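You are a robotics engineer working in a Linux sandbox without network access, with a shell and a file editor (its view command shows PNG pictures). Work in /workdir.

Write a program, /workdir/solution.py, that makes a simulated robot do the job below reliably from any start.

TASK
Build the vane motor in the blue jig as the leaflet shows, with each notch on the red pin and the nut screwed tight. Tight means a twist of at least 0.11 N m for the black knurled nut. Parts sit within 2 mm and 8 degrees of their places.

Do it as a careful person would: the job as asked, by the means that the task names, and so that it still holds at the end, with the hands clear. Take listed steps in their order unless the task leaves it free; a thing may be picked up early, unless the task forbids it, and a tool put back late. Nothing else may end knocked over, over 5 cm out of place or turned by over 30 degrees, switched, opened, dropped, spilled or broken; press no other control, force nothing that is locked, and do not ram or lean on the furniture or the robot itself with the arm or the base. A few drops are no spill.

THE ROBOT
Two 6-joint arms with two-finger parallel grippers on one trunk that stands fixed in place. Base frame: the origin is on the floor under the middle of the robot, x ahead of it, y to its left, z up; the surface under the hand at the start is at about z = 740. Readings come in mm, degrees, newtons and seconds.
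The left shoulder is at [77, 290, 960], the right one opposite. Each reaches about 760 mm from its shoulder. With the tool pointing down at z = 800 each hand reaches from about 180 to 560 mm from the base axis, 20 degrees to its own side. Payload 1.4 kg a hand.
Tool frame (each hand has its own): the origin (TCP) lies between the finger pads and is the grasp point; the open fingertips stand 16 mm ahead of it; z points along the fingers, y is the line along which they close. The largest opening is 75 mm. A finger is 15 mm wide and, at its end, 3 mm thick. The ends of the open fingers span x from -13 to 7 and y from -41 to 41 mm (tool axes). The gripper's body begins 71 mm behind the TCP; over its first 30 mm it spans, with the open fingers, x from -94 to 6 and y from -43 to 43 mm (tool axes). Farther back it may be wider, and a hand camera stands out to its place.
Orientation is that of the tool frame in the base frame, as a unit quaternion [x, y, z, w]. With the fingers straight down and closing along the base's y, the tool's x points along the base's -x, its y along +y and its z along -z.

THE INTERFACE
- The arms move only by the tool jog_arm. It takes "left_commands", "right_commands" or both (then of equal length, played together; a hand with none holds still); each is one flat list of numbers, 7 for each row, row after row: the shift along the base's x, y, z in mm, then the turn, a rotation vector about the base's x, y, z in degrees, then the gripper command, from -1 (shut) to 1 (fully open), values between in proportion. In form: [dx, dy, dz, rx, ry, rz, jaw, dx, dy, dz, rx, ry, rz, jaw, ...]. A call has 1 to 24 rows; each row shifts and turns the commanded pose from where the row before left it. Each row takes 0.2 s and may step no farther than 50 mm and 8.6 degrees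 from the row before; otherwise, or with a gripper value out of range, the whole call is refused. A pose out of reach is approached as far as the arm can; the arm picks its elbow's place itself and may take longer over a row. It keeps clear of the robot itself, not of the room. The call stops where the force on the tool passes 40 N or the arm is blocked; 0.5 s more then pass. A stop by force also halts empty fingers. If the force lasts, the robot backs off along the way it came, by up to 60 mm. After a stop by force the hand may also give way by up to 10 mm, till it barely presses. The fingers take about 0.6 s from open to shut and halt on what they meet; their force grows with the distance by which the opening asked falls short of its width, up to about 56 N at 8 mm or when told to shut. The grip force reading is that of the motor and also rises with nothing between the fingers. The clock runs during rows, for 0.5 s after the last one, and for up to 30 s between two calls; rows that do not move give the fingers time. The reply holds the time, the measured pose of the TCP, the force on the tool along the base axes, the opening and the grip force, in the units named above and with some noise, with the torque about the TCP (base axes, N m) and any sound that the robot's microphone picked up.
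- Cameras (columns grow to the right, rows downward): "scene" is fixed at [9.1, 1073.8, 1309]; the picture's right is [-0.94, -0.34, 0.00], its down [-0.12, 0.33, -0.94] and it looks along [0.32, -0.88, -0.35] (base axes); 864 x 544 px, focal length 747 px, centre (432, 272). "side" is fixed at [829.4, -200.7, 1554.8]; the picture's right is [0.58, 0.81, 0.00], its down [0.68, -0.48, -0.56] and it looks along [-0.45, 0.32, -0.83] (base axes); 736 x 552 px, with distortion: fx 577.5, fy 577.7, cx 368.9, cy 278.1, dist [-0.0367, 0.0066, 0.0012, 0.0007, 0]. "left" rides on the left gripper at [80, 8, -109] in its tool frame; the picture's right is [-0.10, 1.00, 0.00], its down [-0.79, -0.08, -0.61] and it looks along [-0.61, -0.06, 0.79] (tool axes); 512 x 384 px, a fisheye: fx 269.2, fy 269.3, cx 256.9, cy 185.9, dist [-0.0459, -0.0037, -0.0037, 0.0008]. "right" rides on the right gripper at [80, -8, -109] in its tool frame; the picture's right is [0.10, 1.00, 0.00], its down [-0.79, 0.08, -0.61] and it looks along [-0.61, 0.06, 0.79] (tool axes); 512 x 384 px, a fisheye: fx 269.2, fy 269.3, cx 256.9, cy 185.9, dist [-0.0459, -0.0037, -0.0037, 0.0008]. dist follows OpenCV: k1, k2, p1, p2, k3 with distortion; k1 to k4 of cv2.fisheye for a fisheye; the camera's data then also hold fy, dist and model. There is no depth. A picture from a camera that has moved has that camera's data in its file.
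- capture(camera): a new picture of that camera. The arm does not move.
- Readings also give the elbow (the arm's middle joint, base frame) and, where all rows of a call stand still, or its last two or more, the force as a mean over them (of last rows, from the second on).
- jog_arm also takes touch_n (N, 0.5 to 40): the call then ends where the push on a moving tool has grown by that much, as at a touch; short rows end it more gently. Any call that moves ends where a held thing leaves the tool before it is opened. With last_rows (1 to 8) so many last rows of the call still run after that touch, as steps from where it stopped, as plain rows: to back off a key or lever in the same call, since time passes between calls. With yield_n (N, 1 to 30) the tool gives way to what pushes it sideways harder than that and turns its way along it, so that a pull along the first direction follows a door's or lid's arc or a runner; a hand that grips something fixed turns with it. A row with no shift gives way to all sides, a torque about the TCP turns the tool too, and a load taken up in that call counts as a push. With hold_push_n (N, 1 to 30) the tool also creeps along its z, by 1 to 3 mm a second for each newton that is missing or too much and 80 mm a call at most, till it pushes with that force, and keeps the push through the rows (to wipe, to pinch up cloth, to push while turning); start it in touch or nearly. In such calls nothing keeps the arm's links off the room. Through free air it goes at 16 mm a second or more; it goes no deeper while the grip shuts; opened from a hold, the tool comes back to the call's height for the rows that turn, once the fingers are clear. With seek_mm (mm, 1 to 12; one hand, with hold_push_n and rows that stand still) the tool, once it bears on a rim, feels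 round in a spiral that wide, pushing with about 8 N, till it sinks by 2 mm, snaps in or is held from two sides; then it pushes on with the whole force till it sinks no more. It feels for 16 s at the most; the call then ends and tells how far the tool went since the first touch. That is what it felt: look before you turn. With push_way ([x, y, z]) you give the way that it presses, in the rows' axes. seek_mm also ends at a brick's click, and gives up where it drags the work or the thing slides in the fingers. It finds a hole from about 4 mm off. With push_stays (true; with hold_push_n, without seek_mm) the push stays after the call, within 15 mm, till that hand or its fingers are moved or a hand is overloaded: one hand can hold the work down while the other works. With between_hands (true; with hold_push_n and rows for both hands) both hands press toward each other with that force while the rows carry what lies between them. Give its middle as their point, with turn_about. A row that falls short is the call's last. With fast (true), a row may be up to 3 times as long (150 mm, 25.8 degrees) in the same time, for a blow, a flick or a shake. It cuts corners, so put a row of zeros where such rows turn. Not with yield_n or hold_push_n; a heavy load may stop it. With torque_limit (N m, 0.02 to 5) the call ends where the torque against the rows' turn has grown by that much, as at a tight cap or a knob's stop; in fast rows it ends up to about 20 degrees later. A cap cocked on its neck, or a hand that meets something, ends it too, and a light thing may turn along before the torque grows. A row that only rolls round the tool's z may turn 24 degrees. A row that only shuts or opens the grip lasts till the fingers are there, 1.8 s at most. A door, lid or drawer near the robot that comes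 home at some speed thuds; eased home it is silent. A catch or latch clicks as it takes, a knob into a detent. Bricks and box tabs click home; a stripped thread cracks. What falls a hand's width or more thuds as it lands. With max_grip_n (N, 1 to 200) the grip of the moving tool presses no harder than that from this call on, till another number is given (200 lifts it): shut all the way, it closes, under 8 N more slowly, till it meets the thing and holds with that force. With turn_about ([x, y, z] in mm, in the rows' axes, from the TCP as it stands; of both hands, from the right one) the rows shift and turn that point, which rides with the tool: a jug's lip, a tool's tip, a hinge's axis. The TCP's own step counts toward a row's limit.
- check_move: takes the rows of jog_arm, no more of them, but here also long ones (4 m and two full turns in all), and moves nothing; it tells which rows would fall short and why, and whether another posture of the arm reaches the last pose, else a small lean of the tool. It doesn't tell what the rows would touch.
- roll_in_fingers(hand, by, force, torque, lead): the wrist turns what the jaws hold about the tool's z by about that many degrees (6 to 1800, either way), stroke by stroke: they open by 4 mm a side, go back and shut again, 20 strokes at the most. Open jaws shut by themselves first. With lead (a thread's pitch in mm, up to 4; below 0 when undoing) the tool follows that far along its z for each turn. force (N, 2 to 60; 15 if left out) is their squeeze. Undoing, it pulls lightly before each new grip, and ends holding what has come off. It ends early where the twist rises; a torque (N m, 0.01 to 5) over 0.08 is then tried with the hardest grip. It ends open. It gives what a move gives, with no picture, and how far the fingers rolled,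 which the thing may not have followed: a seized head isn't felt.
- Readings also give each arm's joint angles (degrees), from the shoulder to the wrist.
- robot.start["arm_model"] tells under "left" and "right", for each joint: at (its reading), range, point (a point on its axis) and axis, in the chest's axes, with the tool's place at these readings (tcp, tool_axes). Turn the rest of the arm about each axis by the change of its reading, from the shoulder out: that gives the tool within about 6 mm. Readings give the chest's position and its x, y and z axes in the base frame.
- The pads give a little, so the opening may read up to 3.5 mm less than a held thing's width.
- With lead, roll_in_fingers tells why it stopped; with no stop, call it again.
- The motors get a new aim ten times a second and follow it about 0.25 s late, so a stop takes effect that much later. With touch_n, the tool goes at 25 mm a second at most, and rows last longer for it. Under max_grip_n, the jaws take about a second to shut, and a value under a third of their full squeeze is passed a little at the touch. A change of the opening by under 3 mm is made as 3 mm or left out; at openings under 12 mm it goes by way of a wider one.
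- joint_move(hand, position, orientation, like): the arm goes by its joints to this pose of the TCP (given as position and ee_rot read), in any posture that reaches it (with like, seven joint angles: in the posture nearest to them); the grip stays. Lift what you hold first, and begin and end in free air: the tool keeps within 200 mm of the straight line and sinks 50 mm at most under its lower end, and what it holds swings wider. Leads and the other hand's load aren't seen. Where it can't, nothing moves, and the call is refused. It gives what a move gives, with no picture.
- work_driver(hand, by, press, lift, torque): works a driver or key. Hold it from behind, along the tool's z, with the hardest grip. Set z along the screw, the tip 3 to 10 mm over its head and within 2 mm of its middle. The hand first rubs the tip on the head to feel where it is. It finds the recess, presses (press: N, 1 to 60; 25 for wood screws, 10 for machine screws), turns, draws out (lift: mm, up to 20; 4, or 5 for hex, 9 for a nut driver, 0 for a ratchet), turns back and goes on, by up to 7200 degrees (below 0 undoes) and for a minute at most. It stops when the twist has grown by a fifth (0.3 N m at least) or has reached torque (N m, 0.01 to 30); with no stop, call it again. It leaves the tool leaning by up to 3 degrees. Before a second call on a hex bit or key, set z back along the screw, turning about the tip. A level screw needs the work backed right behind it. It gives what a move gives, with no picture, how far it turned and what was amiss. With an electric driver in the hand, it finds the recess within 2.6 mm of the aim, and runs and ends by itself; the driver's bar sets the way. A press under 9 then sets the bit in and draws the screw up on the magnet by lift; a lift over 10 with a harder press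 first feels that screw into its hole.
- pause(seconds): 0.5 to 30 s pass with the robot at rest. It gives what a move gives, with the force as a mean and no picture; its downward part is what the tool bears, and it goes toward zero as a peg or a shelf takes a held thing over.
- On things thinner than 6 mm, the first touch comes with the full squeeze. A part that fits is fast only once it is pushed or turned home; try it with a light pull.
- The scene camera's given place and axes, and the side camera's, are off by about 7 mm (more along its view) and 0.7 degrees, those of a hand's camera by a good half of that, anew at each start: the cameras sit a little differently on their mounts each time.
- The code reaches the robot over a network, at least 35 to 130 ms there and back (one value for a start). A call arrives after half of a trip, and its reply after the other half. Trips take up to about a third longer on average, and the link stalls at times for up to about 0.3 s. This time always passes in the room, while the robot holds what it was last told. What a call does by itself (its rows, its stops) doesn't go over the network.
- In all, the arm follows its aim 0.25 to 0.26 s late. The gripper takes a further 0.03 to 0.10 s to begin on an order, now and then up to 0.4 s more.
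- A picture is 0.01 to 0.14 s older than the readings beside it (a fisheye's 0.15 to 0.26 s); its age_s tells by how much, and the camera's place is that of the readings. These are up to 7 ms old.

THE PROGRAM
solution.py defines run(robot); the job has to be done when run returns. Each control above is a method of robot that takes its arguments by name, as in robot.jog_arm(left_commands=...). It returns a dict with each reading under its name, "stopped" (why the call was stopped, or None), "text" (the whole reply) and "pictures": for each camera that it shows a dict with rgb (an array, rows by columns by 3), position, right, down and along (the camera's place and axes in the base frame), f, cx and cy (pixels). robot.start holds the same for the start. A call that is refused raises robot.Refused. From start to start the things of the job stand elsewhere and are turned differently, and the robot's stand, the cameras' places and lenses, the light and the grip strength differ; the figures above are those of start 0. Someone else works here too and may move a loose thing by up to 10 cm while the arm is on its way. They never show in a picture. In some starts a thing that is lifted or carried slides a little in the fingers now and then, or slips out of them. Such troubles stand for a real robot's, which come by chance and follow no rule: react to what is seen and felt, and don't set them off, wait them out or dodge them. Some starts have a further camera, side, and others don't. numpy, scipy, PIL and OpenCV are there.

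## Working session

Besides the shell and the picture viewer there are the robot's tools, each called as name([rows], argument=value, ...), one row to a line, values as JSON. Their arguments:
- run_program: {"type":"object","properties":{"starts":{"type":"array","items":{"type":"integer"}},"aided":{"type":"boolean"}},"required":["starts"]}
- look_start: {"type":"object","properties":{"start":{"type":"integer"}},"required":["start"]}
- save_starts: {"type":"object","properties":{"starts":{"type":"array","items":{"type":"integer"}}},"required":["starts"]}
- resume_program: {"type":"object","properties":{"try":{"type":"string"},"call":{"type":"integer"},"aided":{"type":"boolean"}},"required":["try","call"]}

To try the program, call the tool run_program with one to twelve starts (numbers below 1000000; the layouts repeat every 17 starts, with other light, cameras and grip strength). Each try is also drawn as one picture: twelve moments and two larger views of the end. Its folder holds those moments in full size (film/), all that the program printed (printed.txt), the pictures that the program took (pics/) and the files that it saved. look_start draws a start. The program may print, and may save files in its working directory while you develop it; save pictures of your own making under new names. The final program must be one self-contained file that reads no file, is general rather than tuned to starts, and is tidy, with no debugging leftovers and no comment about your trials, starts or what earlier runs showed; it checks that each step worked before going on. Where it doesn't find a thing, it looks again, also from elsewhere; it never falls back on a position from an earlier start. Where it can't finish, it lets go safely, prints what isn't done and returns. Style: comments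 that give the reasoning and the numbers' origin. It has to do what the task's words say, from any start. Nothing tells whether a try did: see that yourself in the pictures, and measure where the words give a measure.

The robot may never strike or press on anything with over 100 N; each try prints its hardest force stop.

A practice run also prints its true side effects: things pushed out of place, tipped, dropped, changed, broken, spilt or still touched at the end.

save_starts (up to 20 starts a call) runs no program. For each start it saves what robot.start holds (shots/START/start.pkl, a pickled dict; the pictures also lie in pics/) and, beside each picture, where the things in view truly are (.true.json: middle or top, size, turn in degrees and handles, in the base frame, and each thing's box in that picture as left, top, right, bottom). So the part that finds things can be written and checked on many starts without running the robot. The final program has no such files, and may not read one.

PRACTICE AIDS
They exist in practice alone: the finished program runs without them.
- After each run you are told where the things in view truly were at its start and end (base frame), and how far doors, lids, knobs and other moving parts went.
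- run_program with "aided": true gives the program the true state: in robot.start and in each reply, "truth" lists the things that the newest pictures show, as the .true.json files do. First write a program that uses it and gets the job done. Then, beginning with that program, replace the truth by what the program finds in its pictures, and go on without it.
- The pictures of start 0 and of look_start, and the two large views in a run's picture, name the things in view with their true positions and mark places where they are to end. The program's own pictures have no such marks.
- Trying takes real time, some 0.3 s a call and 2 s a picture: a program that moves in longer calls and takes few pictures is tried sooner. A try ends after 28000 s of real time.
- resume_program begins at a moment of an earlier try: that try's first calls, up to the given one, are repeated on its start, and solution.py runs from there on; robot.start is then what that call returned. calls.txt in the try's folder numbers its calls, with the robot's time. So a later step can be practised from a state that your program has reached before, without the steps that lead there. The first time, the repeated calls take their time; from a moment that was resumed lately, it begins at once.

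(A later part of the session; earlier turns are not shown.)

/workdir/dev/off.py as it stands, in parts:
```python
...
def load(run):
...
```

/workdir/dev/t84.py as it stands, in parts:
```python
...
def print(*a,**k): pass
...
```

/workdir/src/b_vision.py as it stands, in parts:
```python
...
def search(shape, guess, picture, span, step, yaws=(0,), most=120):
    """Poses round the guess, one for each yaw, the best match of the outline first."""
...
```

View /workdir/runs/045_start245/film.png

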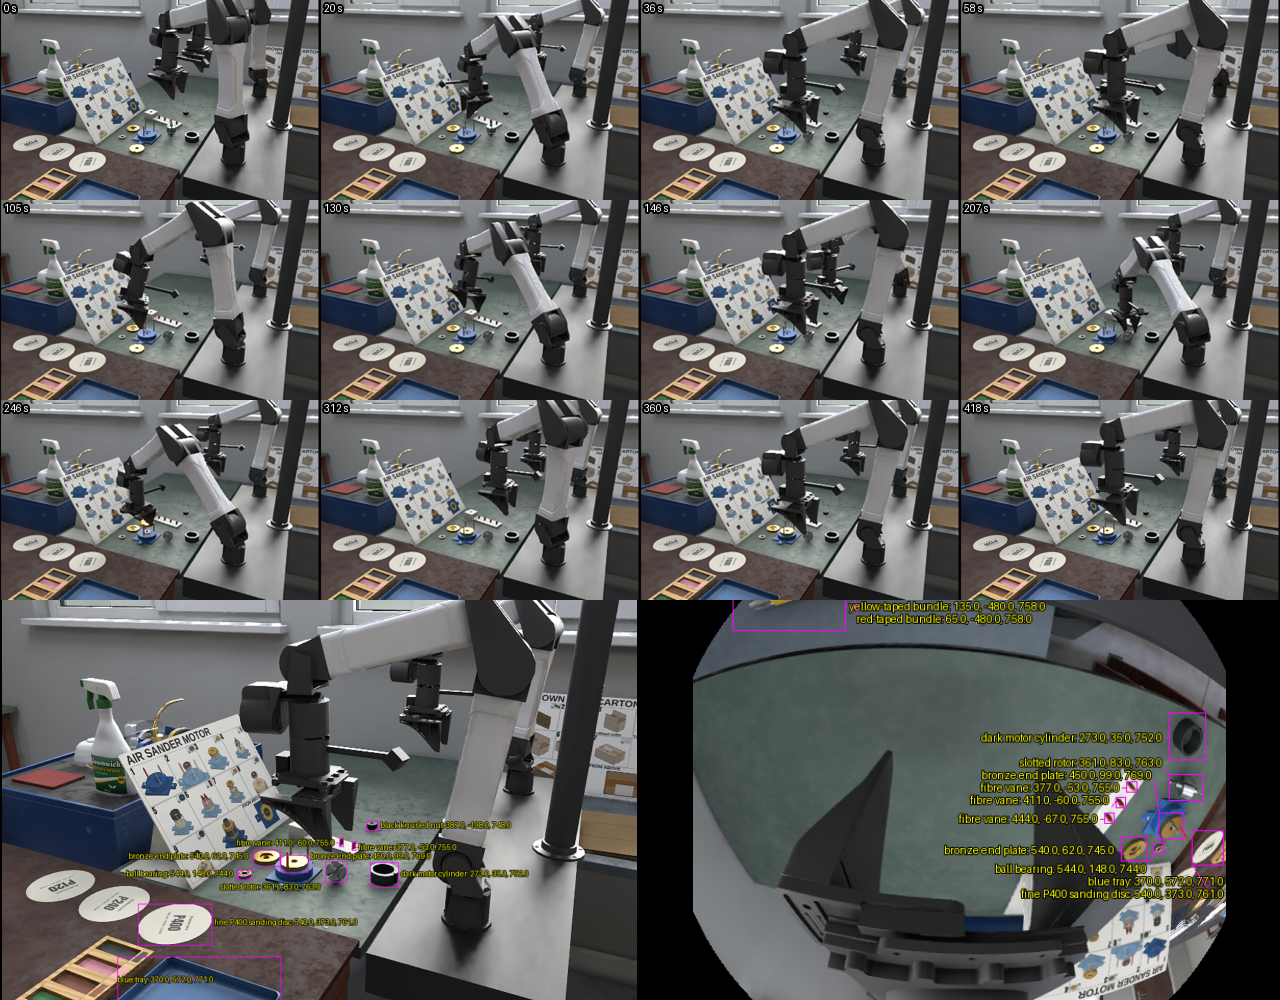

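```bash
cd /workdir && cat dev/t88.py; python3 - <<'E'
import pickle
s,log,notes=pickle.load(open('runs/045_start245/log.pkl','rb'))
last=None
for t in s.get('truth',[]):
    if 'rotor' in t['name'] or 'bearing' in t['name']: print('start',t)
for i,(n,k,r) in enumerate(log):
    for t in r.get('truth') or []:
        if 'rotor' in t['name']:
            x=(t['centre'],t['yaw'],t['tilt'],t['foot_top_z'])
            if x!=last: print(i,n,r.get('clock'),x)
            last=x
print([i for i,(n,k,r) in enumerate(log) if n=='capture'])
E
```

```text
exec(open('/workdir/dev/off.py').read())
run=sys.argv[1]; base=int(sys.argv[2]); st,log,notes=pickle.load(open(f'/workdir/runs/{run}/log.pkl','rb')); ims=[]
for c in map(int,sys.argv[3:]):
    c-=base
    while log[c-1][0]!='capture': c+=1
    k,r=log[c-1][1:]; im=r['pictures'][k['camera']]['rgb'][:300].copy(); cv2.putText(im,str(c+base),(5,20),0,.6,(255,255,0),2); ims.append(im)
    print(c+base,[(t['name'].split()[-1],t['centre'],t['yaw']) for t in r.get('truth',[]) if 'holder' in t['name'] and 'nylon' in t['name'] or 'vane' in t['name']])
save(ims,min(3,len(ims)))
start {'name': 'ball bearing', 'centre': [544.0, 148.0, 744.0], 'size': [28.0, 28.0, 8.0], 'yaw': -94.0, 'tilt': 0, 'foot_top_z': [740.0, 748.0]}
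start {'name': 'ball bearing', 'centre': [372.0, 25.0, 744.0], 'size': [28.0, 28.0, 8.0], 'yaw': -138.0, 'tilt': 0, 'foot_top_z': [740.0, 748.0]}
start {'name': 'slotted rotor', 'centre': [362.0, 47.0, 778.0], 'size': [40.0, 40.0, 76.0], 'yaw': 122.0, 'tilt': 0, 'foot_top_z': [740.0, 816.0]}
0 jog_arm 3.0 ([362.0, 47.0, 778.0], 122.0, 0, [740.0, 816.0])
15 jog_arm 32.0 ([361.0, 83.0, 763.0], -144.0, 121, [719.0, 807.0])
[2, 4, 6, 8, 10, 12, 14, 16, 19, 21, 23, 25, 27, 29, 31, 33, 35, 37, 39, 42, 44, 46, 48, 50, 52, 54, 56, 59, 61, 63, 65, 67, 69, 71, 73, 75, 78, 80, 82, 86, 89, 91, 93, 96, 98, 100, 103, 105, 107, 112, 115, 117, 119, 122, 124, 126, 128, 130, 133, 135, 137, 139, 142, 144, 146, 148, 151, 153, 155, 157, 160, 162, 164, 166]
```

```bash
cd /workdir && python3 dev/t88.py 045_start245 0 2 10 14 16 19 21 100 115 130 >/dev/null; head -20 runs/045_start245/calls.txt | tr '\n' ';'
```

```text
1 3.0 s jog_arm;2 5.2 s jog_arm;3 5.2 s capture;4 7.8 s jog_arm;5 7.9 s capture;6 10.3 s jog_arm;7 10.3 s capture;8 12.7 s jog_arm;9 12.8 s capture;10 19.8 s jog_arm;11 19.9 s capture;12 23.1 s jog_arm;13 23.1 s capture;14 27.1 s jog_arm;15 27.2 s capture;16 32.0 s jog_arm;17 32.0 s capture;18 36.2 s jog_arm;19 39.0 s jog_arm;20 39.0 s capture;
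```

View /workdir/pics/f.png

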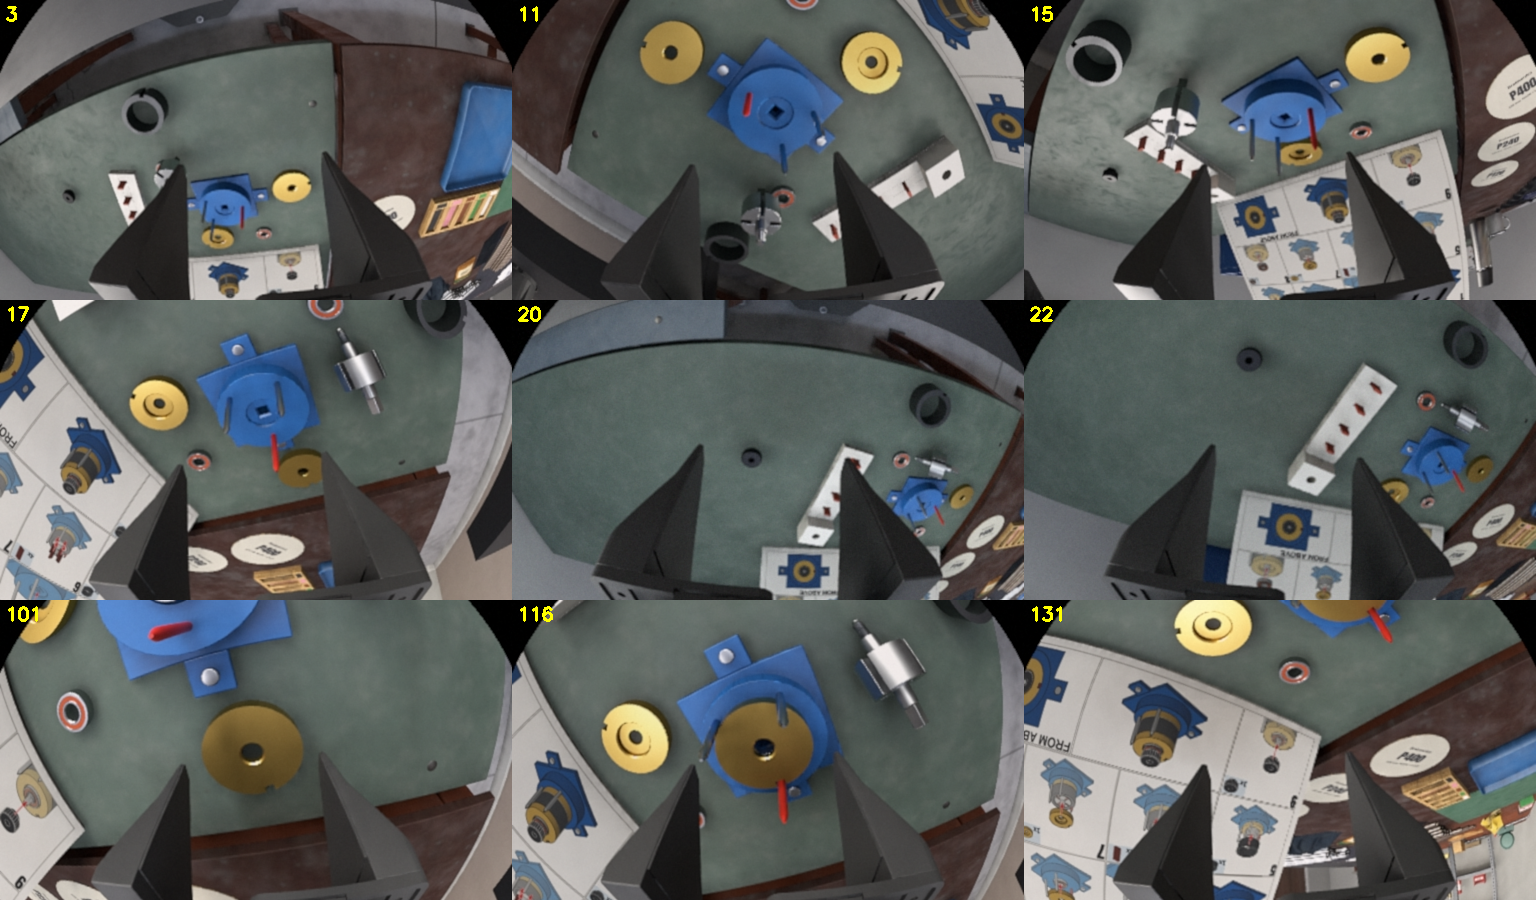

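```bash
cd /workdir && for r in 239 243 247; do echo "#### $r"; grep -v "cal \|notch \|   jig \|^     \|fallen" runs/045_start$r/trace.txt | awk '/^== upper plate/{p=1} /^== bearing/{p=0} p' | cut -c1-190 | head -34; done
```

```text
#### 239
== upper plate call 276 left (16, 2.333333333333333)  cost 2.5 at [590. 168.] to [504. 108. 798.] yaws [-24, 67]
== upper plate call 280 left (24, 3.0)  cost 2.3 at [590. 168.] to [504. 108. 798.] yaws [-16, -89]
Trying again, because the upper plate is not where it was.
!! the upper plate is not where it was
== upper plate call 291 left (16, 2.333333333333333)  cost 2.1 at [596. 222.] to [504. 108. 798.] yaws [-10, -83]
   drift 0.3 31
   plate 0.88 0.3 leaning 0.86 2.3 [594.6 224.5 741.2]
   pocket 0.63
   plate 0.91 0.5 leaning 0.9 1.0 [595.6 223.5 740.2]
   pocket 0.81
   at [ 0.7 -0.2 -0. ] [-0.1  0.1 -0.1]
   gripped 57.1 49.7
   drift 0.3 44
   held 251 0.84 [-0.5  0.2 -0.3 -0.3  0.6  0. ] total [ 0.5  0.2 -0.3 -0.4  0.5  0. ]  0.84
   held 250 0.79 [-0.   0.  -0.  -0.1 -0.5  0. ] total [ 0.4  0.3 -0.3 -0.5  0.   0. ]  0.78
   held 249 0.71 [ 0.1  0.1  0.1 -0.3 -0.1 -0. ] total [ 0.6  0.3 -0.2 -0.7  0.4 -0. ]  0.69
  over 12.5 [ 0.5 -0.1 17.4 -0.2  0.   0.2] [0. 0.]  
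  peck [ 1.   0.5  8.6  0.5 -0.2 -0.1] [-2.9, 1.4, 0.0]
  lower [-0.1 -0.2  1.9  0.4 -0.2 -0.1] [5.2, -1.6, 5.2]
  lower [ 0.5 -0.6  1.9 -0.1  0.   0. ] [4.2, -1.0, 0.6]
   held 251 0.7 [ 0.1  0.  -0.  -0.1 -0.5  0.1] total [ 0.6  0.2 -0.3 -0.5  0.   0.1]  0.68
  placed 248 0.89 [ 0.2  0.4  1.6 -0.8 -0.1 -0.5] [([500.0, 99.0, 769.0], -90.0, 180), ([500.0, 100.0, 803.0], -90.0, 0)]
#### 243
== upper plate call 199 right (0, 1.0)  cost 3.2 at [313. 104.] to [ 364. -104.  740.] yaws [170, -78]
Trying again, because the upper plate is not where it was.
!! the upper plate is not where it was
== upper plate call 212 left (0, 1.0)  cost 0.1 at [267.  18.] to [389. 106. 798.] yaws [-108, 73]
   plate 0.83 0.2 leaning 0.86 2.7 [267.5  18.9 745.6]
   pocket 0.57
   plate 0.84 0.1 leaning 0.84 0.4 [266.5  17.  745.4]
   pocket 0.83
   at [1.2 1.6 0.7] [-0.6 -0.3 -0. ]
   gripped 57.3 51.4
   held 217 0.84 [-0.1 -0.3 -0.4 -0.1 -0.1 -0.1] total [ 1.1 -0.3  0.4  0.3  0.4 -0.1]  0.84
   held 221 0.85 [-0.   0.  -0.  -0.1 -0.2 -0.2] total [ 1.  -0.3  0.3  0.2  0.3 -0.3]  0.83
   held 220 0.82 [-0.   0.  -0.1 -0.1 -0.1 -0.2] total [ 1.1 -0.3  0.3  0.2  0.3 -0.3]  0.8
  over 12.5 [-0.4  0.5 18.   0.2 -0.2  0.1] [0. 0.]  
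  peck [-0.3  1.2  6.2  1.  -0.6 -0. ] [-0.1, 0.9, 0.5]
  lower [-0.6 -0.   0.5  0.3  0.1 -0.1] [2.2, -0.6, 4.3]
   held 217 0.81 [ 0.   0.  -0.1 -0.2 -0.1 -0.1] total [ 1.1 -0.3  0.2  0.1  0.4 -0.2]  0.79
  placed 218 0.93 [ 0.1 -0.2  0.1 -0.  -0.2 -0.2] [([400.0, 100.0, 769.0], -90.0, 180), ([400.0, 99.0, 803.0], -90.0, 0)]
#### 247
== upper plate call 236 left (16, 2.333333333333333)  cost 1.7 at [430.  73.] to [343. 105. 798.] yaws [37, -101]
   at [ 0.2  1.5 -0.8] [-0.1  0.1  0.3]
   gripped 57.0 52.1
   held 232 0.79 [-1.2  0.1 -0.6 -0.2  0.4  0. ] total [-0.7  0.1 -1.3 -0.2  0.3  0.3]  0.79
!! STOP call 245 stopped in row 8 (left hand): the held thing left the tool; the comman []
Trying again, because the left arm fell short: stopped in row 8 (left hand): the held thing left the tool; the commanded pose is now the measured one.
!! the left arm fell short: stopped in row 8 (left hand): the held thing left the tool; the commanded pose is now the measured one
== upper plate call 254 left (8, 1.6666666666666665)  cost 2.3 at [423.  71.] to [343. 105. 798.] yaws [41, -101]
   plate 0.87 0.1 leaning 0.87 0.5 [421.   69.8 741.6]
   pocket 0.41
   plate 0.88 0.0 leaning 0.88 0.4 [420.7  69.7 741.3]
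   pocket 0.54
   at [ 0.7  0.6 -0.1] [-0.1 -0.   0.1]
   gripped 57.0 52.3
   held 230 0.73 [-1.4  0.  -0.9  0.   0.1  0.3] total [ 0.4  0.  -0.4 -0.   0.   0.5]  0.73
   held 227 0.73 [ 0.1 -0.1  0.   0.1  0.1  0.4] total [ 0.5 -0.  -0.4  0.1  0.2  0.9]  0.72
   held 226 0.77 [ 0.1 -0.1  0.   0.1  0.1  0.9] total [ 0.6 -0.  -0.4  0.   0.2  1.4]  0.75
  over 12.5 [ 0.8 -1.6 18.4 -0.5  0.4 -0.4] [0. 0.]  
  peck [0.5 0.7 6.1 0.9 0.2 0. ] [-1.7, -0.4, -0.5]
  lower [-0.1 -0.  -0.6  0.2 -0.1  0.1] [0.6, -1.0, 3.4]
   held 231 0.73 [ 0.  -0.1 -0.1 -0.2 -0.1  0.4] total [ 0.5 -0.1 -0.5 -0.3 -0.1  0.9]  0.73
  placed 223 0.86 [ 0.  -0.  -0.8  0.4 -0.   0.8] [([349.0, 100.0, 769.0], -90.0, 180), ([350.0, 100.0, 803.0], -90.0, 0)]
```

```bash
cd /workdir && grep -v "cal \|notch \|   jig \|^     \|fallen" runs/045_start240/trace.txt | awk '/^== upper plate/{p=1} /^== bearing/{p=0} p' | cut -c1-190 | head -70
```

```text
== upper plate call 256 left (30, 3.5)  cost 6.7 at [589.  92.] to [364.   4. 740.] yaws [-65, -132]
   drift 0.4 38
== upper plate call 261 left (30, 3.5)  cost 6.8 at [590.  92.] to [364.   4. 740.] yaws [-71, -138]
Trying again, because the upper plate is not where it was.
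!! the upper plate is not where it was
   drift 0.4 44
== upper plate call 278 left (30, 3.5)  cost 6.5 at [590.  92.] to [364.   4. 740.] yaws [-65, -132]
   drift 0.3 39
   plate 0.77 0.2 leaning 0.78 0.6 [590.4  94.7 738.8]
   pocket 0.41
== upper plate call 282 left (30, 3.5)  cost 6.9 at [591.  94.] to [364.   4. 740.] yaws [-76, -138]
   plate 0.76 0.2 leaning 0.77 0.6 [590.9  94.4 738.6]
   pocket 0.47
   plate 0.66 0.3 leaning 0.66 0.7 [590.5  93.8 737.9]
   pocket 0.91
   at [-0.3 -1.6 -0.5] [ 0.2  0.6 -0.2]
   gripped 56.8 52.0
   drift 0.4 39
   held 224 0.42 [-0.9 -0.1 -0.5  0.3  0.6 -0.3] total [-1.4 -0.1 -0.8 -0.5  0.1 -0.2]  0.42
  set down [ 1.2 -1.6  0.5 -0.3 -0.5  0.1] [-1.9, 2.1, 3.4] [  39.   50.   84.   50.   63. -101.]
== upper plate call 299 right (0, 1.0)  cost 0.1 at [365.   2.] to [496. -51. 798.] yaws [-60, -84]
   plate 0.9 0.1 leaning 0.91 1.5 [364.9   8.1 740.4]
   pocket 0.46
   plate 0.85 0.1 leaning 0.86 0.6 [364.5   8.4 740.8]
   pocket 0.65
   at [ 0.7 -0.3 -0.9] [-0.  -0.1  0.2]
   gripped 57.1 52.1
   held 224 0.83 [-1.3  0.2 -0.9  0.   0.3 -0.2] total [ 0.4  0.2 -1.4  0.1  0.3 -0.2]  0.83
!! STOP call 309 stopped in row 7 (right hand): the held thing left the tool; the comma []
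Trying again, because the right arm fell short: stopped in row 7 (right hand): the held thing left the tool; the commanded pose is now the measured one.
!! the right arm fell short: stopped in row 7 (right hand): the held thing left the tool; the commanded pose is now the measured one
== upper plate call 318 right (0, 1.0)  cost 0.1 at [368.   4.] to [496. -51. 798.] yaws [-63, -84]
   plate 0.9 0.1 leaning 0.9 1.5 [366.6   8.5 740.5]
   pocket 0.51
   plate 0.87 0.1 leaning 0.86 0.3 [367.    8.6 740.8]
   pocket 0.64
   at [ 1.  -0.6  1.6] [ 0.1  0.  -0.2]
   at [0.1 1.  0.4] [ 0.2 -0.3 -0.1]
   gripped 57.1 52.1
   held 222 0.86 [-0.9  0.2 -0.7 -0.   0.4  0.2] total [-0.3  0.2 -0.1  0.3  0.3  0.1]  0.86
!! STOP call 329 stopped in row 6 (right hand): the held thing left the tool; the comma []
Trying again, because the right arm fell short: stopped in row 6 (right hand): the held thing left the tool; the commanded pose is now the measured one.
!! the right arm fell short: stopped in row 6 (right hand): the held thing left the tool; the commanded pose is now the measured one
== upper plate call 338 right (0, 1.0)  cost 0.1 at [374.   8.] to [496. -51. 798.] yaws [-66, -84]
   plate 0.91 0.1 leaning 0.9 1.3 [370.8  11.2 740.5]
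   pocket 0.44
   plate 0.85 0.2 leaning 0.88 1.2 [370.8  11.7 741.6]
   pocket 0.73
   at [ 0.3 -1.8 -1.4] [-0.5  0.3  0.2]
   at [ 0.2 -0.2 -1.9] [-0.1  0.1 -0.1]
   at [ 0.1 -1.3 -2.3] [-0.3  0.5 -0.1]
   at [-0.8  0.   0. ] [ 0.1 -0.1  0. ]
   gripped 57.1 52.0
   held 220 0.85 [-0.9  0.2 -0.5 -0.   0.4  0.1] total [-0.7  0.2 -0.2  0.1  0.4  0.1]  0.85
   held 219 0.83 [ 0.  -0.  -0.  -0.   0.1 -0.1] total [-0.7  0.2 -0.2  0.1  0.5  0. ]  0.83
   held 220 0.82 [-0.1 -0.   0.   0.   0.   0. ] total [-0.8  0.2 -0.1  0.1  0.4  0.1]  0.81
  over 12.5 [ 0.9 -1.2 20.6 -0.4 -0.1 -0.2] [0. 0.]  
  peck [-0.3  1.5  6.9  0.8  0.6  0. ] [-5.3, -2.7, -2.2]
  lower [-0.3 -0.4  1.3  0.   0.1 -0.1] [5.0, 3.1, -0.9]
  lower [-0.1  0.3  0.6 -0.1 -0.  -0.1] [0.6, -0.6, 0.9]
   held 216 0.83 [-0.  -0.   0.1 -0.1  0.8  0. ] total [-0.7  0.2 -0.1  0.   1.2  0.1]  0.83
  placed 219 0.88 [-0.2  0.3  0.6  0.6  0.2  0.1] [([500.0, -51.0, 769.0], -90.0, 180), ([500.0, -50.0, 803.0], -90.0, 0)]
```

```bash
cd /workdir && cat > dev/t90.py <<'E'
import re,glob,collections
N=collections.Counter(); S=collections.defaultdict(list)
for run in sorted(glob.glob('runs/0[2-4]*')):
    k=int(run.split('/')[1][:3])
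    if k not in (25,26,28,29,30,32,34,35,45): continue
    try: T=open(run+'/trace.txt').read()
    except: continue
    lifts=0
    for b in T.split('\n== ')[1:]:
        h=b.split('\n')[0]; name=h.split(' call')[0]
        if 'gripped' not in b or name=='spanner': continue
        if 'shut without' in b: continue
        N[name]+=1; lifts+=1
        if 'left the tool' in b or 'is not in the fingers' in b:
            g=re.search(r'gripped (\S+) (\S+)',b); m=re.search(r'total \[([^\]]*)\]',b); st=re.search(r'STOP call (\d+) stopped in row (\d+)',b)
            S[name].append((run.split('/')[1],lifts,re.search(r'call (\d+) (\w+) \((-?\d+)',h).groups(),g.groups(),m and ' '.join(m[1].split()),st and st.groups()))
for n in N:
    print(n,N[n],len(S[n]))
    for s in S[n]: print('    ',*s)
E
python3 dev/t90.py
```

```text
bearing 147 1
     025_start122 10 ('212', 'left', '16') ('26.7', '58.9') -2. -0.1 -0. -0.3 -0.1 0.4 None
lower plate 78 2
     032_start204 2 ('67', 'left', '0') ('57.2', '55.6') 0. 0.1 -1.2 0.2 -0.2 -0.1 ('75', '6')
     034_start221 2 ('88', 'left', '0') ('57.4', '55.8') 1.3 0. -0.5 -0.4 -0.6 -0.2 ('97', '6')
rotor 81 0
cylinder 90 3
     026_start143 4 ('126', 'left', '0') ('57.1', '49.9') -1. -0.1 0.3 0.3 0. -0.1 None
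     030_start170 4 ('103', 'left', '0') ('57.0', '55.8') -0.7 -0.1 -0.9 -0.5 0.1 0. ('112', '7')
     035_start231 5 ('140', 'right', '-8') ('57.1', '52.8') 2.1 -0. -0.7 0.4 0.7 0. ('149', '6')
vane 267 0
upper plate 89 8
     025_start119 9 ('232', 'left', '8') ('57.0', '55.2') 1.1 0.2 0.6 -0.1 -0.3 0.3 None
     030_start169 10 ('283', 'left', '0') ('57.3', '51.0') -0.9 -0.2 -0.7 0.3 -0. -0. ('293', '7')
     032_start206 11 ('373', 'right', '0') ('57.1', '51.7') -0.4 0.4 0.4 -0.1 0.4 0.3 ('382', '6')
     035_start227 11 ('254', 'left', '0') ('57.4', '51.7') -0.2 -0. -1.3 -0.3 0. 0.4 ('264', '7')
     035_start232 9 ('247', 'left', '0') ('57.2', '49.6') -1.2 -0.1 -0.7 0. -0.1 0.2 ('257', '24')
     045_start240 11 ('299', 'right', '0') ('57.1', '52.1') 0.4 0.2 -1.4 0.1 0.3 -0.2 ('309', '7')
     045_start240 12 ('318', 'right', '0') ('57.1', '52.1') -0.3 0.2 -0.1 0.3 0.3 0.1 ('329', '6')
     045_start247 10 ('236', 'left', '16') ('57.0', '52.1') -0.7 0.1 -1.3 -0.2 0.3 0.3 ('245', '8')
nut 82 2
     030_start170 13 ('342', 'right', '30') ('25.4', '55.5') 0.7 -0.2 -0.2 0.5 0.6 -0.2 ('358', '5')
     032_start204 13 ('346', 'right', '30') ('25.4', '55.9') 0.2 -0.1 -1.4 0.6 0.5 0.2 ('358', '7')
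rotor off its foot 2 0
```

```bash
cd /workdir && grep -v "cal \|notch \|^     \|fallen" runs/045_start244/trace.txt | awk '/^== bearing call 38/{p=1} /^== lower/{p=0} p' | grep -v "   jig" | cut -c1-170 | head -100
```

```text
== bearing call 38 left (30, 3.5)  cost 3.1 at [ 392. -171.] to [491.  62. 761.] yaws [-30, -89]
   felt 211 0.93 [-1.5  0.6  0.3 -0.   0.1 -0. ] level 742.2 [-2.5, 5.0, 5.7]
   at [0.2 0.8 1.4] [-0.1  0.1 -0.1]
   at [ 0.4 -0.2  1.6] [-0.1  0.   0. ]
   at [ 1.7 -1.3  2.1] [-0.5 -0.2 -0. ]
   at [ 1.7 -1.1  5.6] [-0.3 -0.  -0.1]
   at [ 1.1 -0.1  3. ] [-0.3 -0.1  0.1]
   at [-0.8  1.5 -2.2] [0.4 0.4 0. ]
   gripped 26.7 52.1
   held 165 0.49 [-0.6  0.  -0.4  0.2  1.  -0.2] total [-1.9  0.  -1.4  0.4  0.4 -0.2]  0.49
   held 160 0.91 [-1.9  0.1 -1.2  0.3  0.  -0.3] total [-3.3  0.1 -2.2  0.5 -0.5 -0.3] anew 0.83
   held 159 0.84 [ 0.   0.1  0.1 -0.1  0.2  0.1] total [-3.2  0.2 -2.2  0.4 -0.3 -0.2]  0.83
   held 160 0.81 [-0.   0.1  0.  -0.1  0.1  0.1] total [-3.3  0.2 -2.2  0.4 -0.5 -0.2]  0.8
  over 3 [ 0.7  0.3  8.2 -0.  -0.2  0.2] [0. 0.]  
  peck [ 1.7 -0.8  2.9 -0.1 -0.1  0. ] [-6.3, 2.7, 2.8]
   held 160 0.79 [-0.   0.1 -0.  -0.  -0.1  0. ] total [-3.3  0.1 -2.2  0.5 -0.7 -0.2]  0.78
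  over 3 [ 1.2  0.5  3.  -0.3 -0.2  0.2] [-0.25  0.  ]  
  peck [ 1.2  0.1  3.  -0.4 -0.   0. ] [-5.2, 2.1, 2.9]
   held 159 0.76 [-0.   0.1  0.  -0.  -0.2  0. ] total [-3.3  0.2 -2.2  0.5 -0.7 -0.3]  0.75
  over 3 [ 1.1  0.5  3.  -0.4 -0.1  0.1] [-0.25  0.  ]  
  peck [-0.2  0.4  2.5 -0.4  0.2 -0.1] [-5.6, 1.5, 3.8]
   held 160 0.7 [-0.   0.1  0.  -0.2 -0.2  0.2] total [-3.3  0.2 -2.2  0.3 -0.7 -0.1]  0.7
  over 3 [-0.2  0.2  2.9 -0.2  0.1 -0.2] [ 0.   -0.75]  
  peck [ 0.6  0.1  2.9 -0.7  0.1  0.2] [-5.7, 2.0, 3.2]
   held 160 0.73 [-0.   0.1 -0.  -0.1 -0.4  0.1] total [-3.3  0.2 -2.3  0.4 -0.9 -0.2]  0.72
  over 3 [ 1.  -0.5  2.9 -0.9  0.   0.2] [-0.25 -0.75]  
  peck [ 0.8  0.8  3.  -0.8  0.3 -0. ] [-6.2, 2.0, 3.6]
   held 160 0.73 [-0.   0.1 -0.  -0.1 -0.3  0.1] total [-3.3  0.2 -2.3  0.4 -0.9 -0.2]  0.73
  over 3 [ 1.1  0.6  2.8 -0.7  0.2 -0. ] [-0.25 -0.75]  
  peck [ 0.6 -0.7  2.7 -1.   0.5 -0.1] [-4.9, 1.8, 3.3]
   held 160 0.74 [-0.   0.1  0.  -0.1 -0.3  0.1] total [-3.3  0.2 -2.2  0.4 -0.8 -0.1]  0.73
  over 3 [ 0.4 -0.4  3.  -1.   0.5 -0.1] [-0.75 -0.5 ]  
  peck [ 1.4  0.2  3.2 -0.9  0.5 -0. ] [-3.6, 2.1, 3.0]
   held 159 0.76 [-0.   0.1 -0.  -0.1 -0.6  0.1] total [-3.3  0.2 -2.3  0.5 -1.1 -0.2]  0.75
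  over 3 [ 0.9  0.8  3.  -1.1  0.4 -0. ] [-0.75 -0.5 ]  
  peck [-1.1  0.1  3.3 -1.6  0.7  0.1] [-2.2, 0.7, 2.4]
   held 159 0.76 [-0.   0.1  0.  -0.2 -0.4  0.1] total [-3.3  0.2 -2.2  0.4 -1.  -0.1]  0.75
  over 3 [-0.8 -0.8  3.2 -1.4  0.8 -0. ] [-0.75  0.75]  
  peck [ 0.2  1.2  2.9 -0.9  0.9  0. ] [-5.8, 2.2, 2.8]
   held 160 0.79 [-0.   0.1 -0.   0.  -0.6 -0. ] total [-3.3  0.1 -2.3  0.5 -1.1 -0.3]  0.78
  over 3 [ 0.4  1.4  3.  -1.2  0.9  0.1] [-1.   0.5]  
  peck [ 0.7  0.6  3.1 -1.3  0.9 -0. ] [-3.4, 1.8, 3.1]
   held 159 0.74 [-0.   0.1 -0.  -0.  -0.5  0. ] total [-3.3  0.2 -2.3  0.5 -1.  -0.2]  0.73
  over 3 [ 0.3  1.3  3.  -1.1  0.9  0. ] [-1.   0.5]  
  peck [ 0.2  1.3  3.2 -1.3  1.3 -0. ] [-0.8, 0.6, 3.4]
   held 159 0.74 [-0.   0.1 -0.  -0.1 -0.4  0.1] total [-3.3  0.2 -2.3  0.5 -0.9 -0.2]  0.73
  over 3 [ 0.1  1.2  3.1 -1.3  1.4 -0. ] [-1.    0.25]  
  peck [-0.9  0.2  3.  -1.6  1.8 -0. ] [-5.1, 2.3, 2.9]
   held 159 0.76 [-0.   0.1  0.  -0.1 -0.4  0.1] total [-3.3  0.2 -2.2  0.4 -0.9 -0.2]  0.76
  over 3 [-0.9  0.4  3.2 -1.5  1.7 -0. ] [ 0.   -1.25]  
  peck [ 1.3 -2.   3.5 -2.4  1.3  0.1] [-5.4, 2.0, 3.0]
   held 159 0.76 [-0.1  0.1 -0.  -0.2 -0.7  0.2] total [-3.3  0.2 -2.3  0.4 -1.3 -0.1]  0.75
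  over 3 [ 1.3 -1.6  3.5 -2.4  1.   0.1] [ 0.   -1.25]  
  peck [ 0.6 -1.1  3.6 -2.2  1.2  0.1] [-4.6, 2.5, 3.9]
   held 159 0.79 [-0.   0.2 -0.  -0.2 -0.7  0.2] total [-3.3  0.2 -2.3  0.3 -1.2 -0.1]  0.78
  over 3 [ 0.5 -1.2  3.4 -2.2  1.2  0.1] [-1.25 -0.25]  
  peck [-1.9  1.2  3.5 -1.9  1.8  0.3] [-5.0, 2.5, 3.0]
   held 159 0.76 [-0.   0.1 -0.  -0.2 -0.7  0.2] total [-3.3  0.2 -2.3  0.3 -1.3 -0.1]  0.75
  over 3 [-1.5  0.1  3.4 -2.   1.8  0.2] [-0.25 -1.25]  
  peck [-0.4 -1.6  3.4 -2.5  1.4 -0.1] [-4.3, 1.3, 3.9]
   held 159 0.79 [-0.   0.2 -0.  -0.2 -0.7  0.2] total [-3.3  0.2 -2.2  0.3 -1.2 -0.1]  0.78
  over 3 [-0.1 -1.8  3.4 -2.4  1.4 -0.1] [-0.5 -0.5]  
  peck [-0.1  0.1  3.2 -2.1  1.6  0.1] [-3.1, 0.8, 3.1]
   held 159 0.8 [-0.1  0.1 -0.  -0.2 -0.7  0.2] total [-3.3  0.2 -2.3  0.3 -1.2 -0.1]  0.79
  over 3 [-0.2  0.2  3.4 -2.   1.7 -0. ] [-1.    1.25]  
  peck [-0.   0.9  3.2 -1.7  2.  -0. ] [-5.2, 2.0, 2.7]
   held 159 0.76 [-0.1  0.1 -0.  -0.1 -0.8  0.1] total [-3.3  0.2 -2.3  0.4 -1.4 -0.2]  0.74
  over 3 [-0.4  1.7  3.3 -2.   1.9  0.1] [-0.5  -0.75]  
  peck [ 1.6 -1.3  3.6 -2.8  1.6 -0.1] [-5.2, 1.9, 2.8]
   held 159 0.75 [-0.1  0.1 -0.  -0.2 -0.7  0.2] total [-3.3  0.2 -2.3  0.3 -1.2 -0.1]  0.74
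  over 3 [ 1.2 -0.5  3.6 -2.6  1.7 -0. ] [-0.5 -1. ]  
  peck [ 1.  -0.5  3.7 -2.7  1.9 -0. ] [-1.9, 2.1, 2.6]
   held 160 0.77 [-0.1  0.1 -0.  -0.2 -0.8  0.2] total [-3.3  0.2 -2.3  0.3 -1.3 -0.1]  0.75
  over 3 [ 0.7 -0.4  3.7 -2.7  1.9 -0. ] [-1.25 -1.  ]  
  peck [-0.5 -0.5  3.7 -2.8  2.3  0. ] [-4.1, 2.5, 3.3]
   held 160 0.81 [-0.   0.1 -0.  -0.3 -0.7  0.3] total [-3.3  0.2 -2.3  0.2 -1.2  0. ]  0.8
  over 3 [-0.2 -0.8  3.6 -2.7  2.2 -0. ] [-1.25  1.  ]  
  peck [-1.4  2.6  3.5 -2.   2.5  0.2] [-7.0, 3.3, 3.4]
   held 159 0.76 [-0.   0.1 -0.  -0.1 -0.8  0.1] total [-3.3  0.2 -2.3  0.4 -1.3 -0.1]  0.75
  over 3 [-0.8  1.7  3.4 -2.2  2.6  0.2] [-1.5  -0.75]  
  peck [ 0.4  1.3  3.6 -2.8  2.3 -0.1] [-1.5, 0.2, 4.0]
   held 160 0.75 [-0.1  0.  -0.1 -0.  -0.8  0. ] total [-3.3  0.1 -2.3  0.5 -1.4 -0.2]  0.73
  over 3 [ 0.7  0.4  3.7 -2.9  2.4 -0.3] [-1.5  -0.75]  
  peck [ 1.2  0.5  3.9 -3.2  2.5 -0.1] [0.3, 0.4, 4.6]
   held 160 0.77 [-0.1  0.  -0.  -0.2 -0.8  0.2] total [-3.3  0.1 -2.3  0.4 -1.3 -0.1]  0.75
Trying again, because the bearing does not go in.
!! the bearing does not go in
  set down [ 4.4 -4.2  1.3 -0.7 -0.9  0.1] [-0.9, 2.2, 6.3] [ 52.  37. 110.   8. 112.  49.]
== bearing call 119 left (0, 1.0)  cost 0.1 at [356.  -0.] to [491.  62. 761.] yaws [-6, 79]
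   felt 204 0.8 [-1.6 -0.8  1.2  0.   0.  -0. ] level 740.4 [-2.0, 2.2, 5.8]
   at [ 1.1 -0.6  0.1] [-0.1 -0.   0.3]
   gripped 26.4 52.1
   held 166 0.35 [-0.6  0.1 -0.4  0.  -1.2 -0. ] total [ 2.5  0.1  0.9 -0.3 -0.9  0.3]  0.35
   held 165 0.85 [-2.9  0.1 -1.9 -0.  -0.7  0. ] total [ 0.2  0.1 -0.6 -0.4 -0.4  0.4] anew 0.8
   held 164 0.87 [-0.2 -0.  -0.2  0.1 -0.8 -0. ] total [ 0.1  0.1 -0.8 -0.3 -1.3  0.3]  0.83
   held 165 0.8 [-0.  -0.1  0.   0.2 -0.8 -0.1] total [ 0.2  0.1 -0.6 -0.2 -1.2  0.3]  0.8
  over 3 [-0.8 -0.3  7.  -0.2  0.1 -0.1] [0. 0.]  
  peck [-0.2  0.2 -0.7  0.1 -0.5  0.1] [-5.6, 1.9, 2.1]
   held 167 0.77 [ 0.1 -0.1  0.1  0.4  0.2 -0.2] total [ 0.4  0.  -0.5  0.1 -0.2  0.2]  0.74
  placed 177 0.89 [ 0.   0.1 -0.6  0.8  0.4  0. ] [([500.0, 50.0, 765.0], 57.0, 0)]
```

```bash
cd /workdir && grep -v "cal \|^     \|fallen" runs/045_start247/trace.txt | awk '/^== lower plate call 62/{p=1} /^== vane/{p=0} p' | cut -c1-250 | head -100
```

```text
== lower plate call 62 left (0, 1.0)  cost 0.1 at [248. 220.] to [343. 105. 764.] yaws [-96, -89]
   check cylinder 286 0.95 [-0.9  0.7 -0.9 -0.1  0.  -0.9] z 739.1 notch 0.4
   notch 54.0 0.21 before -0.1
   check lower plate 133 0.91 [ 1.1  0.4  1.2 -0.  -0.  -0. ] z 741.2 notch 0.57
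   notch 0.0 0.5 before 0.5
   check lower plate 205 0.87 [ 0.1 -0.2  1.3 -0.  -0.  -0.5] z 742.5 notch 0.9
   at [ 0.2 -0.2 -0.3] [ 0.4 -0.  -0.2]
   gripped 57.3 51.8
   held 168 0.83 [-0.5 -0.1 -0.6  0.3 -0.  -0.1] total [-0.9 -0.1 -0.8  0.2 -0.4 -0.1]  0.83
   notch -54.0 0.27 before -0.0
   held 155 0.82 [-0.  -0.   0.2 -0.2  0.2  0. ] total [-0.9 -0.1 -0.6 -0.  -0.2 53.9]  0.8
   jig 611 0.91 [-1.4 -0.5  1.6 -0.  -0.1 -0. ] tilt 0.16
Trying again, because the lower plate sits askew in the fingers.
!! the lower plate sits askew in the fingers
  set down [  0.5  -0.1   1.4  -0.1  -0.1 -29.9] [-2.0, 2.9, 2.8] [ 49.  59.  68.  51.  87. 115.]
== lower plate call 77 left (0, 1.0)  cost 0.8 at [ 352. -104.] to [343. 105. 764.] yaws [12, -89]
   check holder 416 0.93 [ 1.6 -3.3  2.8 -0.   0.2 -0.1] z 742.8 notch 0.84
   notch 54.5 0.57 before 0.0
   check lower plate 132 0.88 [ 1.5 -1.8  1.5 -0.1 -0.1 54.5] z 742.9 notch 0.0
== lower plate call 81 left (0, 1.0)  cost 0.5 at [ 354. -106.] to [343. 105. 764.] yaws [-131, 73]
   drift 0.4 30
   check holder 305 0.91 [ 2.4  1.2  0.8 -0.  -0.1  0. ] z 743.6 notch 0.0
   notch -0.5 0.38 before 1.1
   check lower plate 131 0.84 [ 2.1  1.5  0.3 -0.   0.  -1.6] z 743.2 notch 0.57
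   drift 0.5 47
   drift 0.3 47
   notch -0.5 0.39 before -1.0
   check lower plate 193 0.88 [-0.2  2.2 -0.6 -0.1 -0.   0.5] z 742.6 notch 0.7
   at [-0.3 -0.8 -1.9] [0.1 0.2 0.2]
   at [-0.7 -0.7 -0.7] [0.2 0.1 0.1]
   gripped 57.3 52.0
   drift 0.4 50
   held 159 0.86 [-0.1 -0.1 -0.  -0.1 -0.1 -0.4] total [-0.4 -0.1 -0.4 -0.3 -0.1 -0.3]  0.86
   notch 0.0 0.44 before -0.0
   held 157 0.85 [ 0.  -0.   0.1  0.3  0.3 -0.5] total [-0.4 -0.1 -0.4  0.   0.2 -0.8]  0.83
   jig 476 0.93 [ 0.1 -1.2  1.4 -0.1  0.   0.3] tilt 0.12
   held 158 0.83 [ 0.  -0.   0.   0.1  0.3 -0.4] total [-0.3 -0.1 -0.4 -0.1  0.1 -0.7]  0.82
   jig 458 0.92 [-0.2  0.2  0.1  0.1 -0.  -0.1] tilt 0.02
  over 43 [-1.6 -1.3 47.2 -0.2  0.3 -0. ] [0. 0.]  
  peck [-0.2  1.9 35.6  1.2 -0.5  0.1] [-2.5, 0.9, -0.4]
  lower [ 0.4  0.8 20.4  0.2 -0.1  0.1] [0.1, 0.0, 1.5]
  lower [-0.1  1.3  4.8  0.1  0.1  0. ] [0.3, -1.0, 0.0]
  lower [-0.1  1.1  0.1  0.2  0.   0.1] [-2.1, 2.2, 3.5]
   held 160 0.79 [ 0.  -0.   0.1  0.   0.2 -0.1] total [-0.3 -0.1 -0.4 -0.2  0.  -0.5]  0.78
   jig 490 0.88 [-0.4 -0.3  0.2  0.   0.1 -0.1] tilt 0.11
   jig 601 0.83 [-0.1 -0.7  0.1  0.  -0.1 -0.2] tilt 0.05
  placed 180 0.92 [-0.9 -0.1 -0.  -0.4  0.4  0. ] []
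== rotor call 112 left (0, 1.0)  cost 0.1 at [224. -98.] to [343. 105. 748.] yaws [-6, 73]
   check holder 212 0.9 [-5.2  1.  -1.9  0.1  0.7  0. ] z 741.7 notch 0.0
   check rotor 172 0.84 [-1.9 -2.1  2.2  0.1  0.1 89.6] z 742.2 notch 0.82
   check rotor 207 0.75 [ 0.3  0.4  0.4  0.1 -0.2  0. ] z 742.6 notch 0.5
   at [ 0.2  0.5 -0.3] [0.2 0.2 0.1]
   gripped 39.3 51.9
   held 183 0.7 [-0.5 -0.2 -0.3  0.2  0.4 -0.2] total [-0.5 -0.2 -0.8  0.3  0.1 -0.1]  0.7
   held 187 0.8 [ 0.  -0.1 -0.2 -0.  -0.4 -0.1] total [-0.5 -0.3 -1.   0.3 -0.3 -0.2]  0.78
   jig 466 0.87 [-0.1 -0.9  1.4 -0.1  0.   0.3] tilt 0.09
   held 187 0.79 [-0.1 -0.  -0.2 -0.1 -0.5 -0.1] total [-0.6 -0.2 -1.   0.2 -0.4 -0.1]  0.75
   jig 458 0.86 [ 0.1 -0.2  0.2  0.  -0.1 -0. ] tilt 0.1
  over 26 [-0.1  2.2 29.2  0.4 -0.3 -0. ] [0. 0.]  
  peck [ 0.4  2.1 19.   0.8 -0.9  0. ] [-0.2, 0.8, -0.7]
  lower [0.7 0.3 4.1 0.1 0.  0.4] [0.4, -0.8, -0.7]
  lower [-0.9  1.2 -0.6  0.   0.1 -0.1] [-0.5, 1.1, 4.3]
   held 185 0.75 [-0.1 -0.1 -0.2 -0.2 -0.5  0.5] total [-0.6 -0.3 -1.   0.1 -0.4  0.4]  0.71
   jig 468 0.84 [-1.  -1.2 -0.1 -0.   0.  -0.4] tilt 0.08
   jig 578 0.81 [ 0.2  0.2 -0.2 -0.  -0.   0. ] tilt 0.13
  placed 192 0.75 [-0.2 -0.  -0.3  0.1  0.1 -0.1] [([350.0, 100.0, 786.0], -90.0, 0)]
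== cylinder call 130 right (0, 1.0)  cost 3.4 at [225. 131.] to [ 352. -104.  740.] yaws [65, 108]
   check holder 166 0.94 [ 1.6  5.5 -0.1  0.2 -0.   0.6] z 741.6 notch 0.0
   check nut 71 0.68 [-1.   4.   1.1 -0.  -0.  -0. ] z 741.1 notch 0.38
   check cylinder 284 0.92 [-0.7  2.9  4.4  0.5  0.1  1.9] z 743.5 notch 0.57
!! STOP call 136 out of reach ['right hand out of reach, approached as far as the arm can: row 2 (row 2: the arm would meet the other arm; short by 4.0 mm and 0.0 degrees)']
Trying again, because the right arm fell short: out of reach.
!! the right arm fell short: out of reach
== cylinder call 138 left (-8, 0.33333333333333337)  cost 2.5 at [224. 134.] to [343. 105. 774.] yaws [-29, 85]
   check holder 27 0.84 [-11.9   5.7  -0.   -0.   -0.   -0.7] z 741.6 notch 0.0
   check nut 57 0.58 [-4.9  2.9  0.6 -0.  -0.   0. ] z 741.6 notch 0.0
   check cylinder 266 0.93 [-1.5 -1.9 -1.7 -0.   0.1 -1.9] z 741.9 notch 0.57
   check cylinder 299 0.86 [ 0.7 -0.4  1.   0.1  0.2  0.8] z 742.8 notch 0.67
   at [-0.7  0.  -0.3] [-0.1  0.1  0.3]
   gripped 57.0 52.5
   held 259 0.87 [-0.4  0.1 -0.8  0.2  0.3 -0.2] total [-1.1  0.1 -0.9  0.2  0.3 -0. ]  0.87
   held 255 0.27 [-1.7  0.1 -1.2  0.3 -1.4 -0. ] total [-2.8  0.2 -2.1  0.5 -1.1 -0.1]  -0.15
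   held 269 0.76 [ 2.   0.   5.1 -0.1  2.  -0.5] total [ 0.9  0.1  4.3  0.   2.3 -0.5] anew 0.03
   held 269 0.89 [ 1.6  0.   5.9 -0.2  0.9 -0.5] total [ 0.5  0.1  5.  -0.   1.2 -0.5] anew 0.37
   held 270 0.89 [ 1.2  0.   6.4 -0.2  0.6 -0.5] total [ 0.1  0.1  5.5 -0.1  1.  -0.5] anew 0.59
   jig 438 0.87 [ 0.5 -1.9  0.9 -0.1 -0.   0.1] tilt 0.09
   held 254 0.25 [-2.1 -0.  -1.2 -0.3 -1.5  0.1] total [-3.2  0.1 -2.1 -0.1 -1.2  0.1]  -0.23
   held 269 0.88 [ 1.9  0.   5.3 -0.1  1.  -0.6] total [ 0.8  0.1  4.4  0.1  1.3 -0.6] anew 0.16
   held 269 0.89 [ 1.5  0.   5.9 -0.1  0.7 -0.7] total [ 0.4  0.1  5.   0.1  1.1 -0.7] anew 0.39
   held 270 0.89 [ 1.2  0.   6.3  0.   0.5 -0.7] total [ 0.1  0.1  5.5  0.2  0.9 -0.7] anew 0.6
   jig 451 0.85 [-0.9 -0.5  0.5  0.1 -0.2 -0.2] tilt 0.23
  over 33 [-0.3  0.8 36.3  0.5  0.   0.4] [0. 0.]  
  peck [ 0.5  0.4 28.5  0.8 -0.4  0.1] [-1.6, -0.3, 0.0]
  lower [-0.5  0.8 14.4 -0.1  0.  -0.1] [1.6, 0.2, 0.1]
  lower [ 0.8 -0.4  0.2 -0.1  0.1  0.2] [-0.6, -0.1, 0.4]
   held 255 0.31 [-1.4 -0.5 -1.  -0.6 -0.7  0.6] total [-2.5 -0.4 -1.9 -0.5 -0.4  0.6]  -0.03
   held 268 0.73 [ 1.6  0.1  5.7 -0.3  0.9 -0.1] total [ 0.5  0.1  4.8 -0.1  1.2 -0.1] anew 0.22
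   held 270 0.72 [ 1.1 -0.1  6.5 -0.   0.4 -0.3] total [-0.  -0.   5.6  0.1  0.8 -0.3] anew 0.45
   jig 395 0.79 [ 0.4  0.7  0.2 -0.2  0.1  0.2] tilt 0.31
   jig 513 0.73 [-0.8 -1.1  0.2  0.1 -0.  -0.2] tilt 0.26
```

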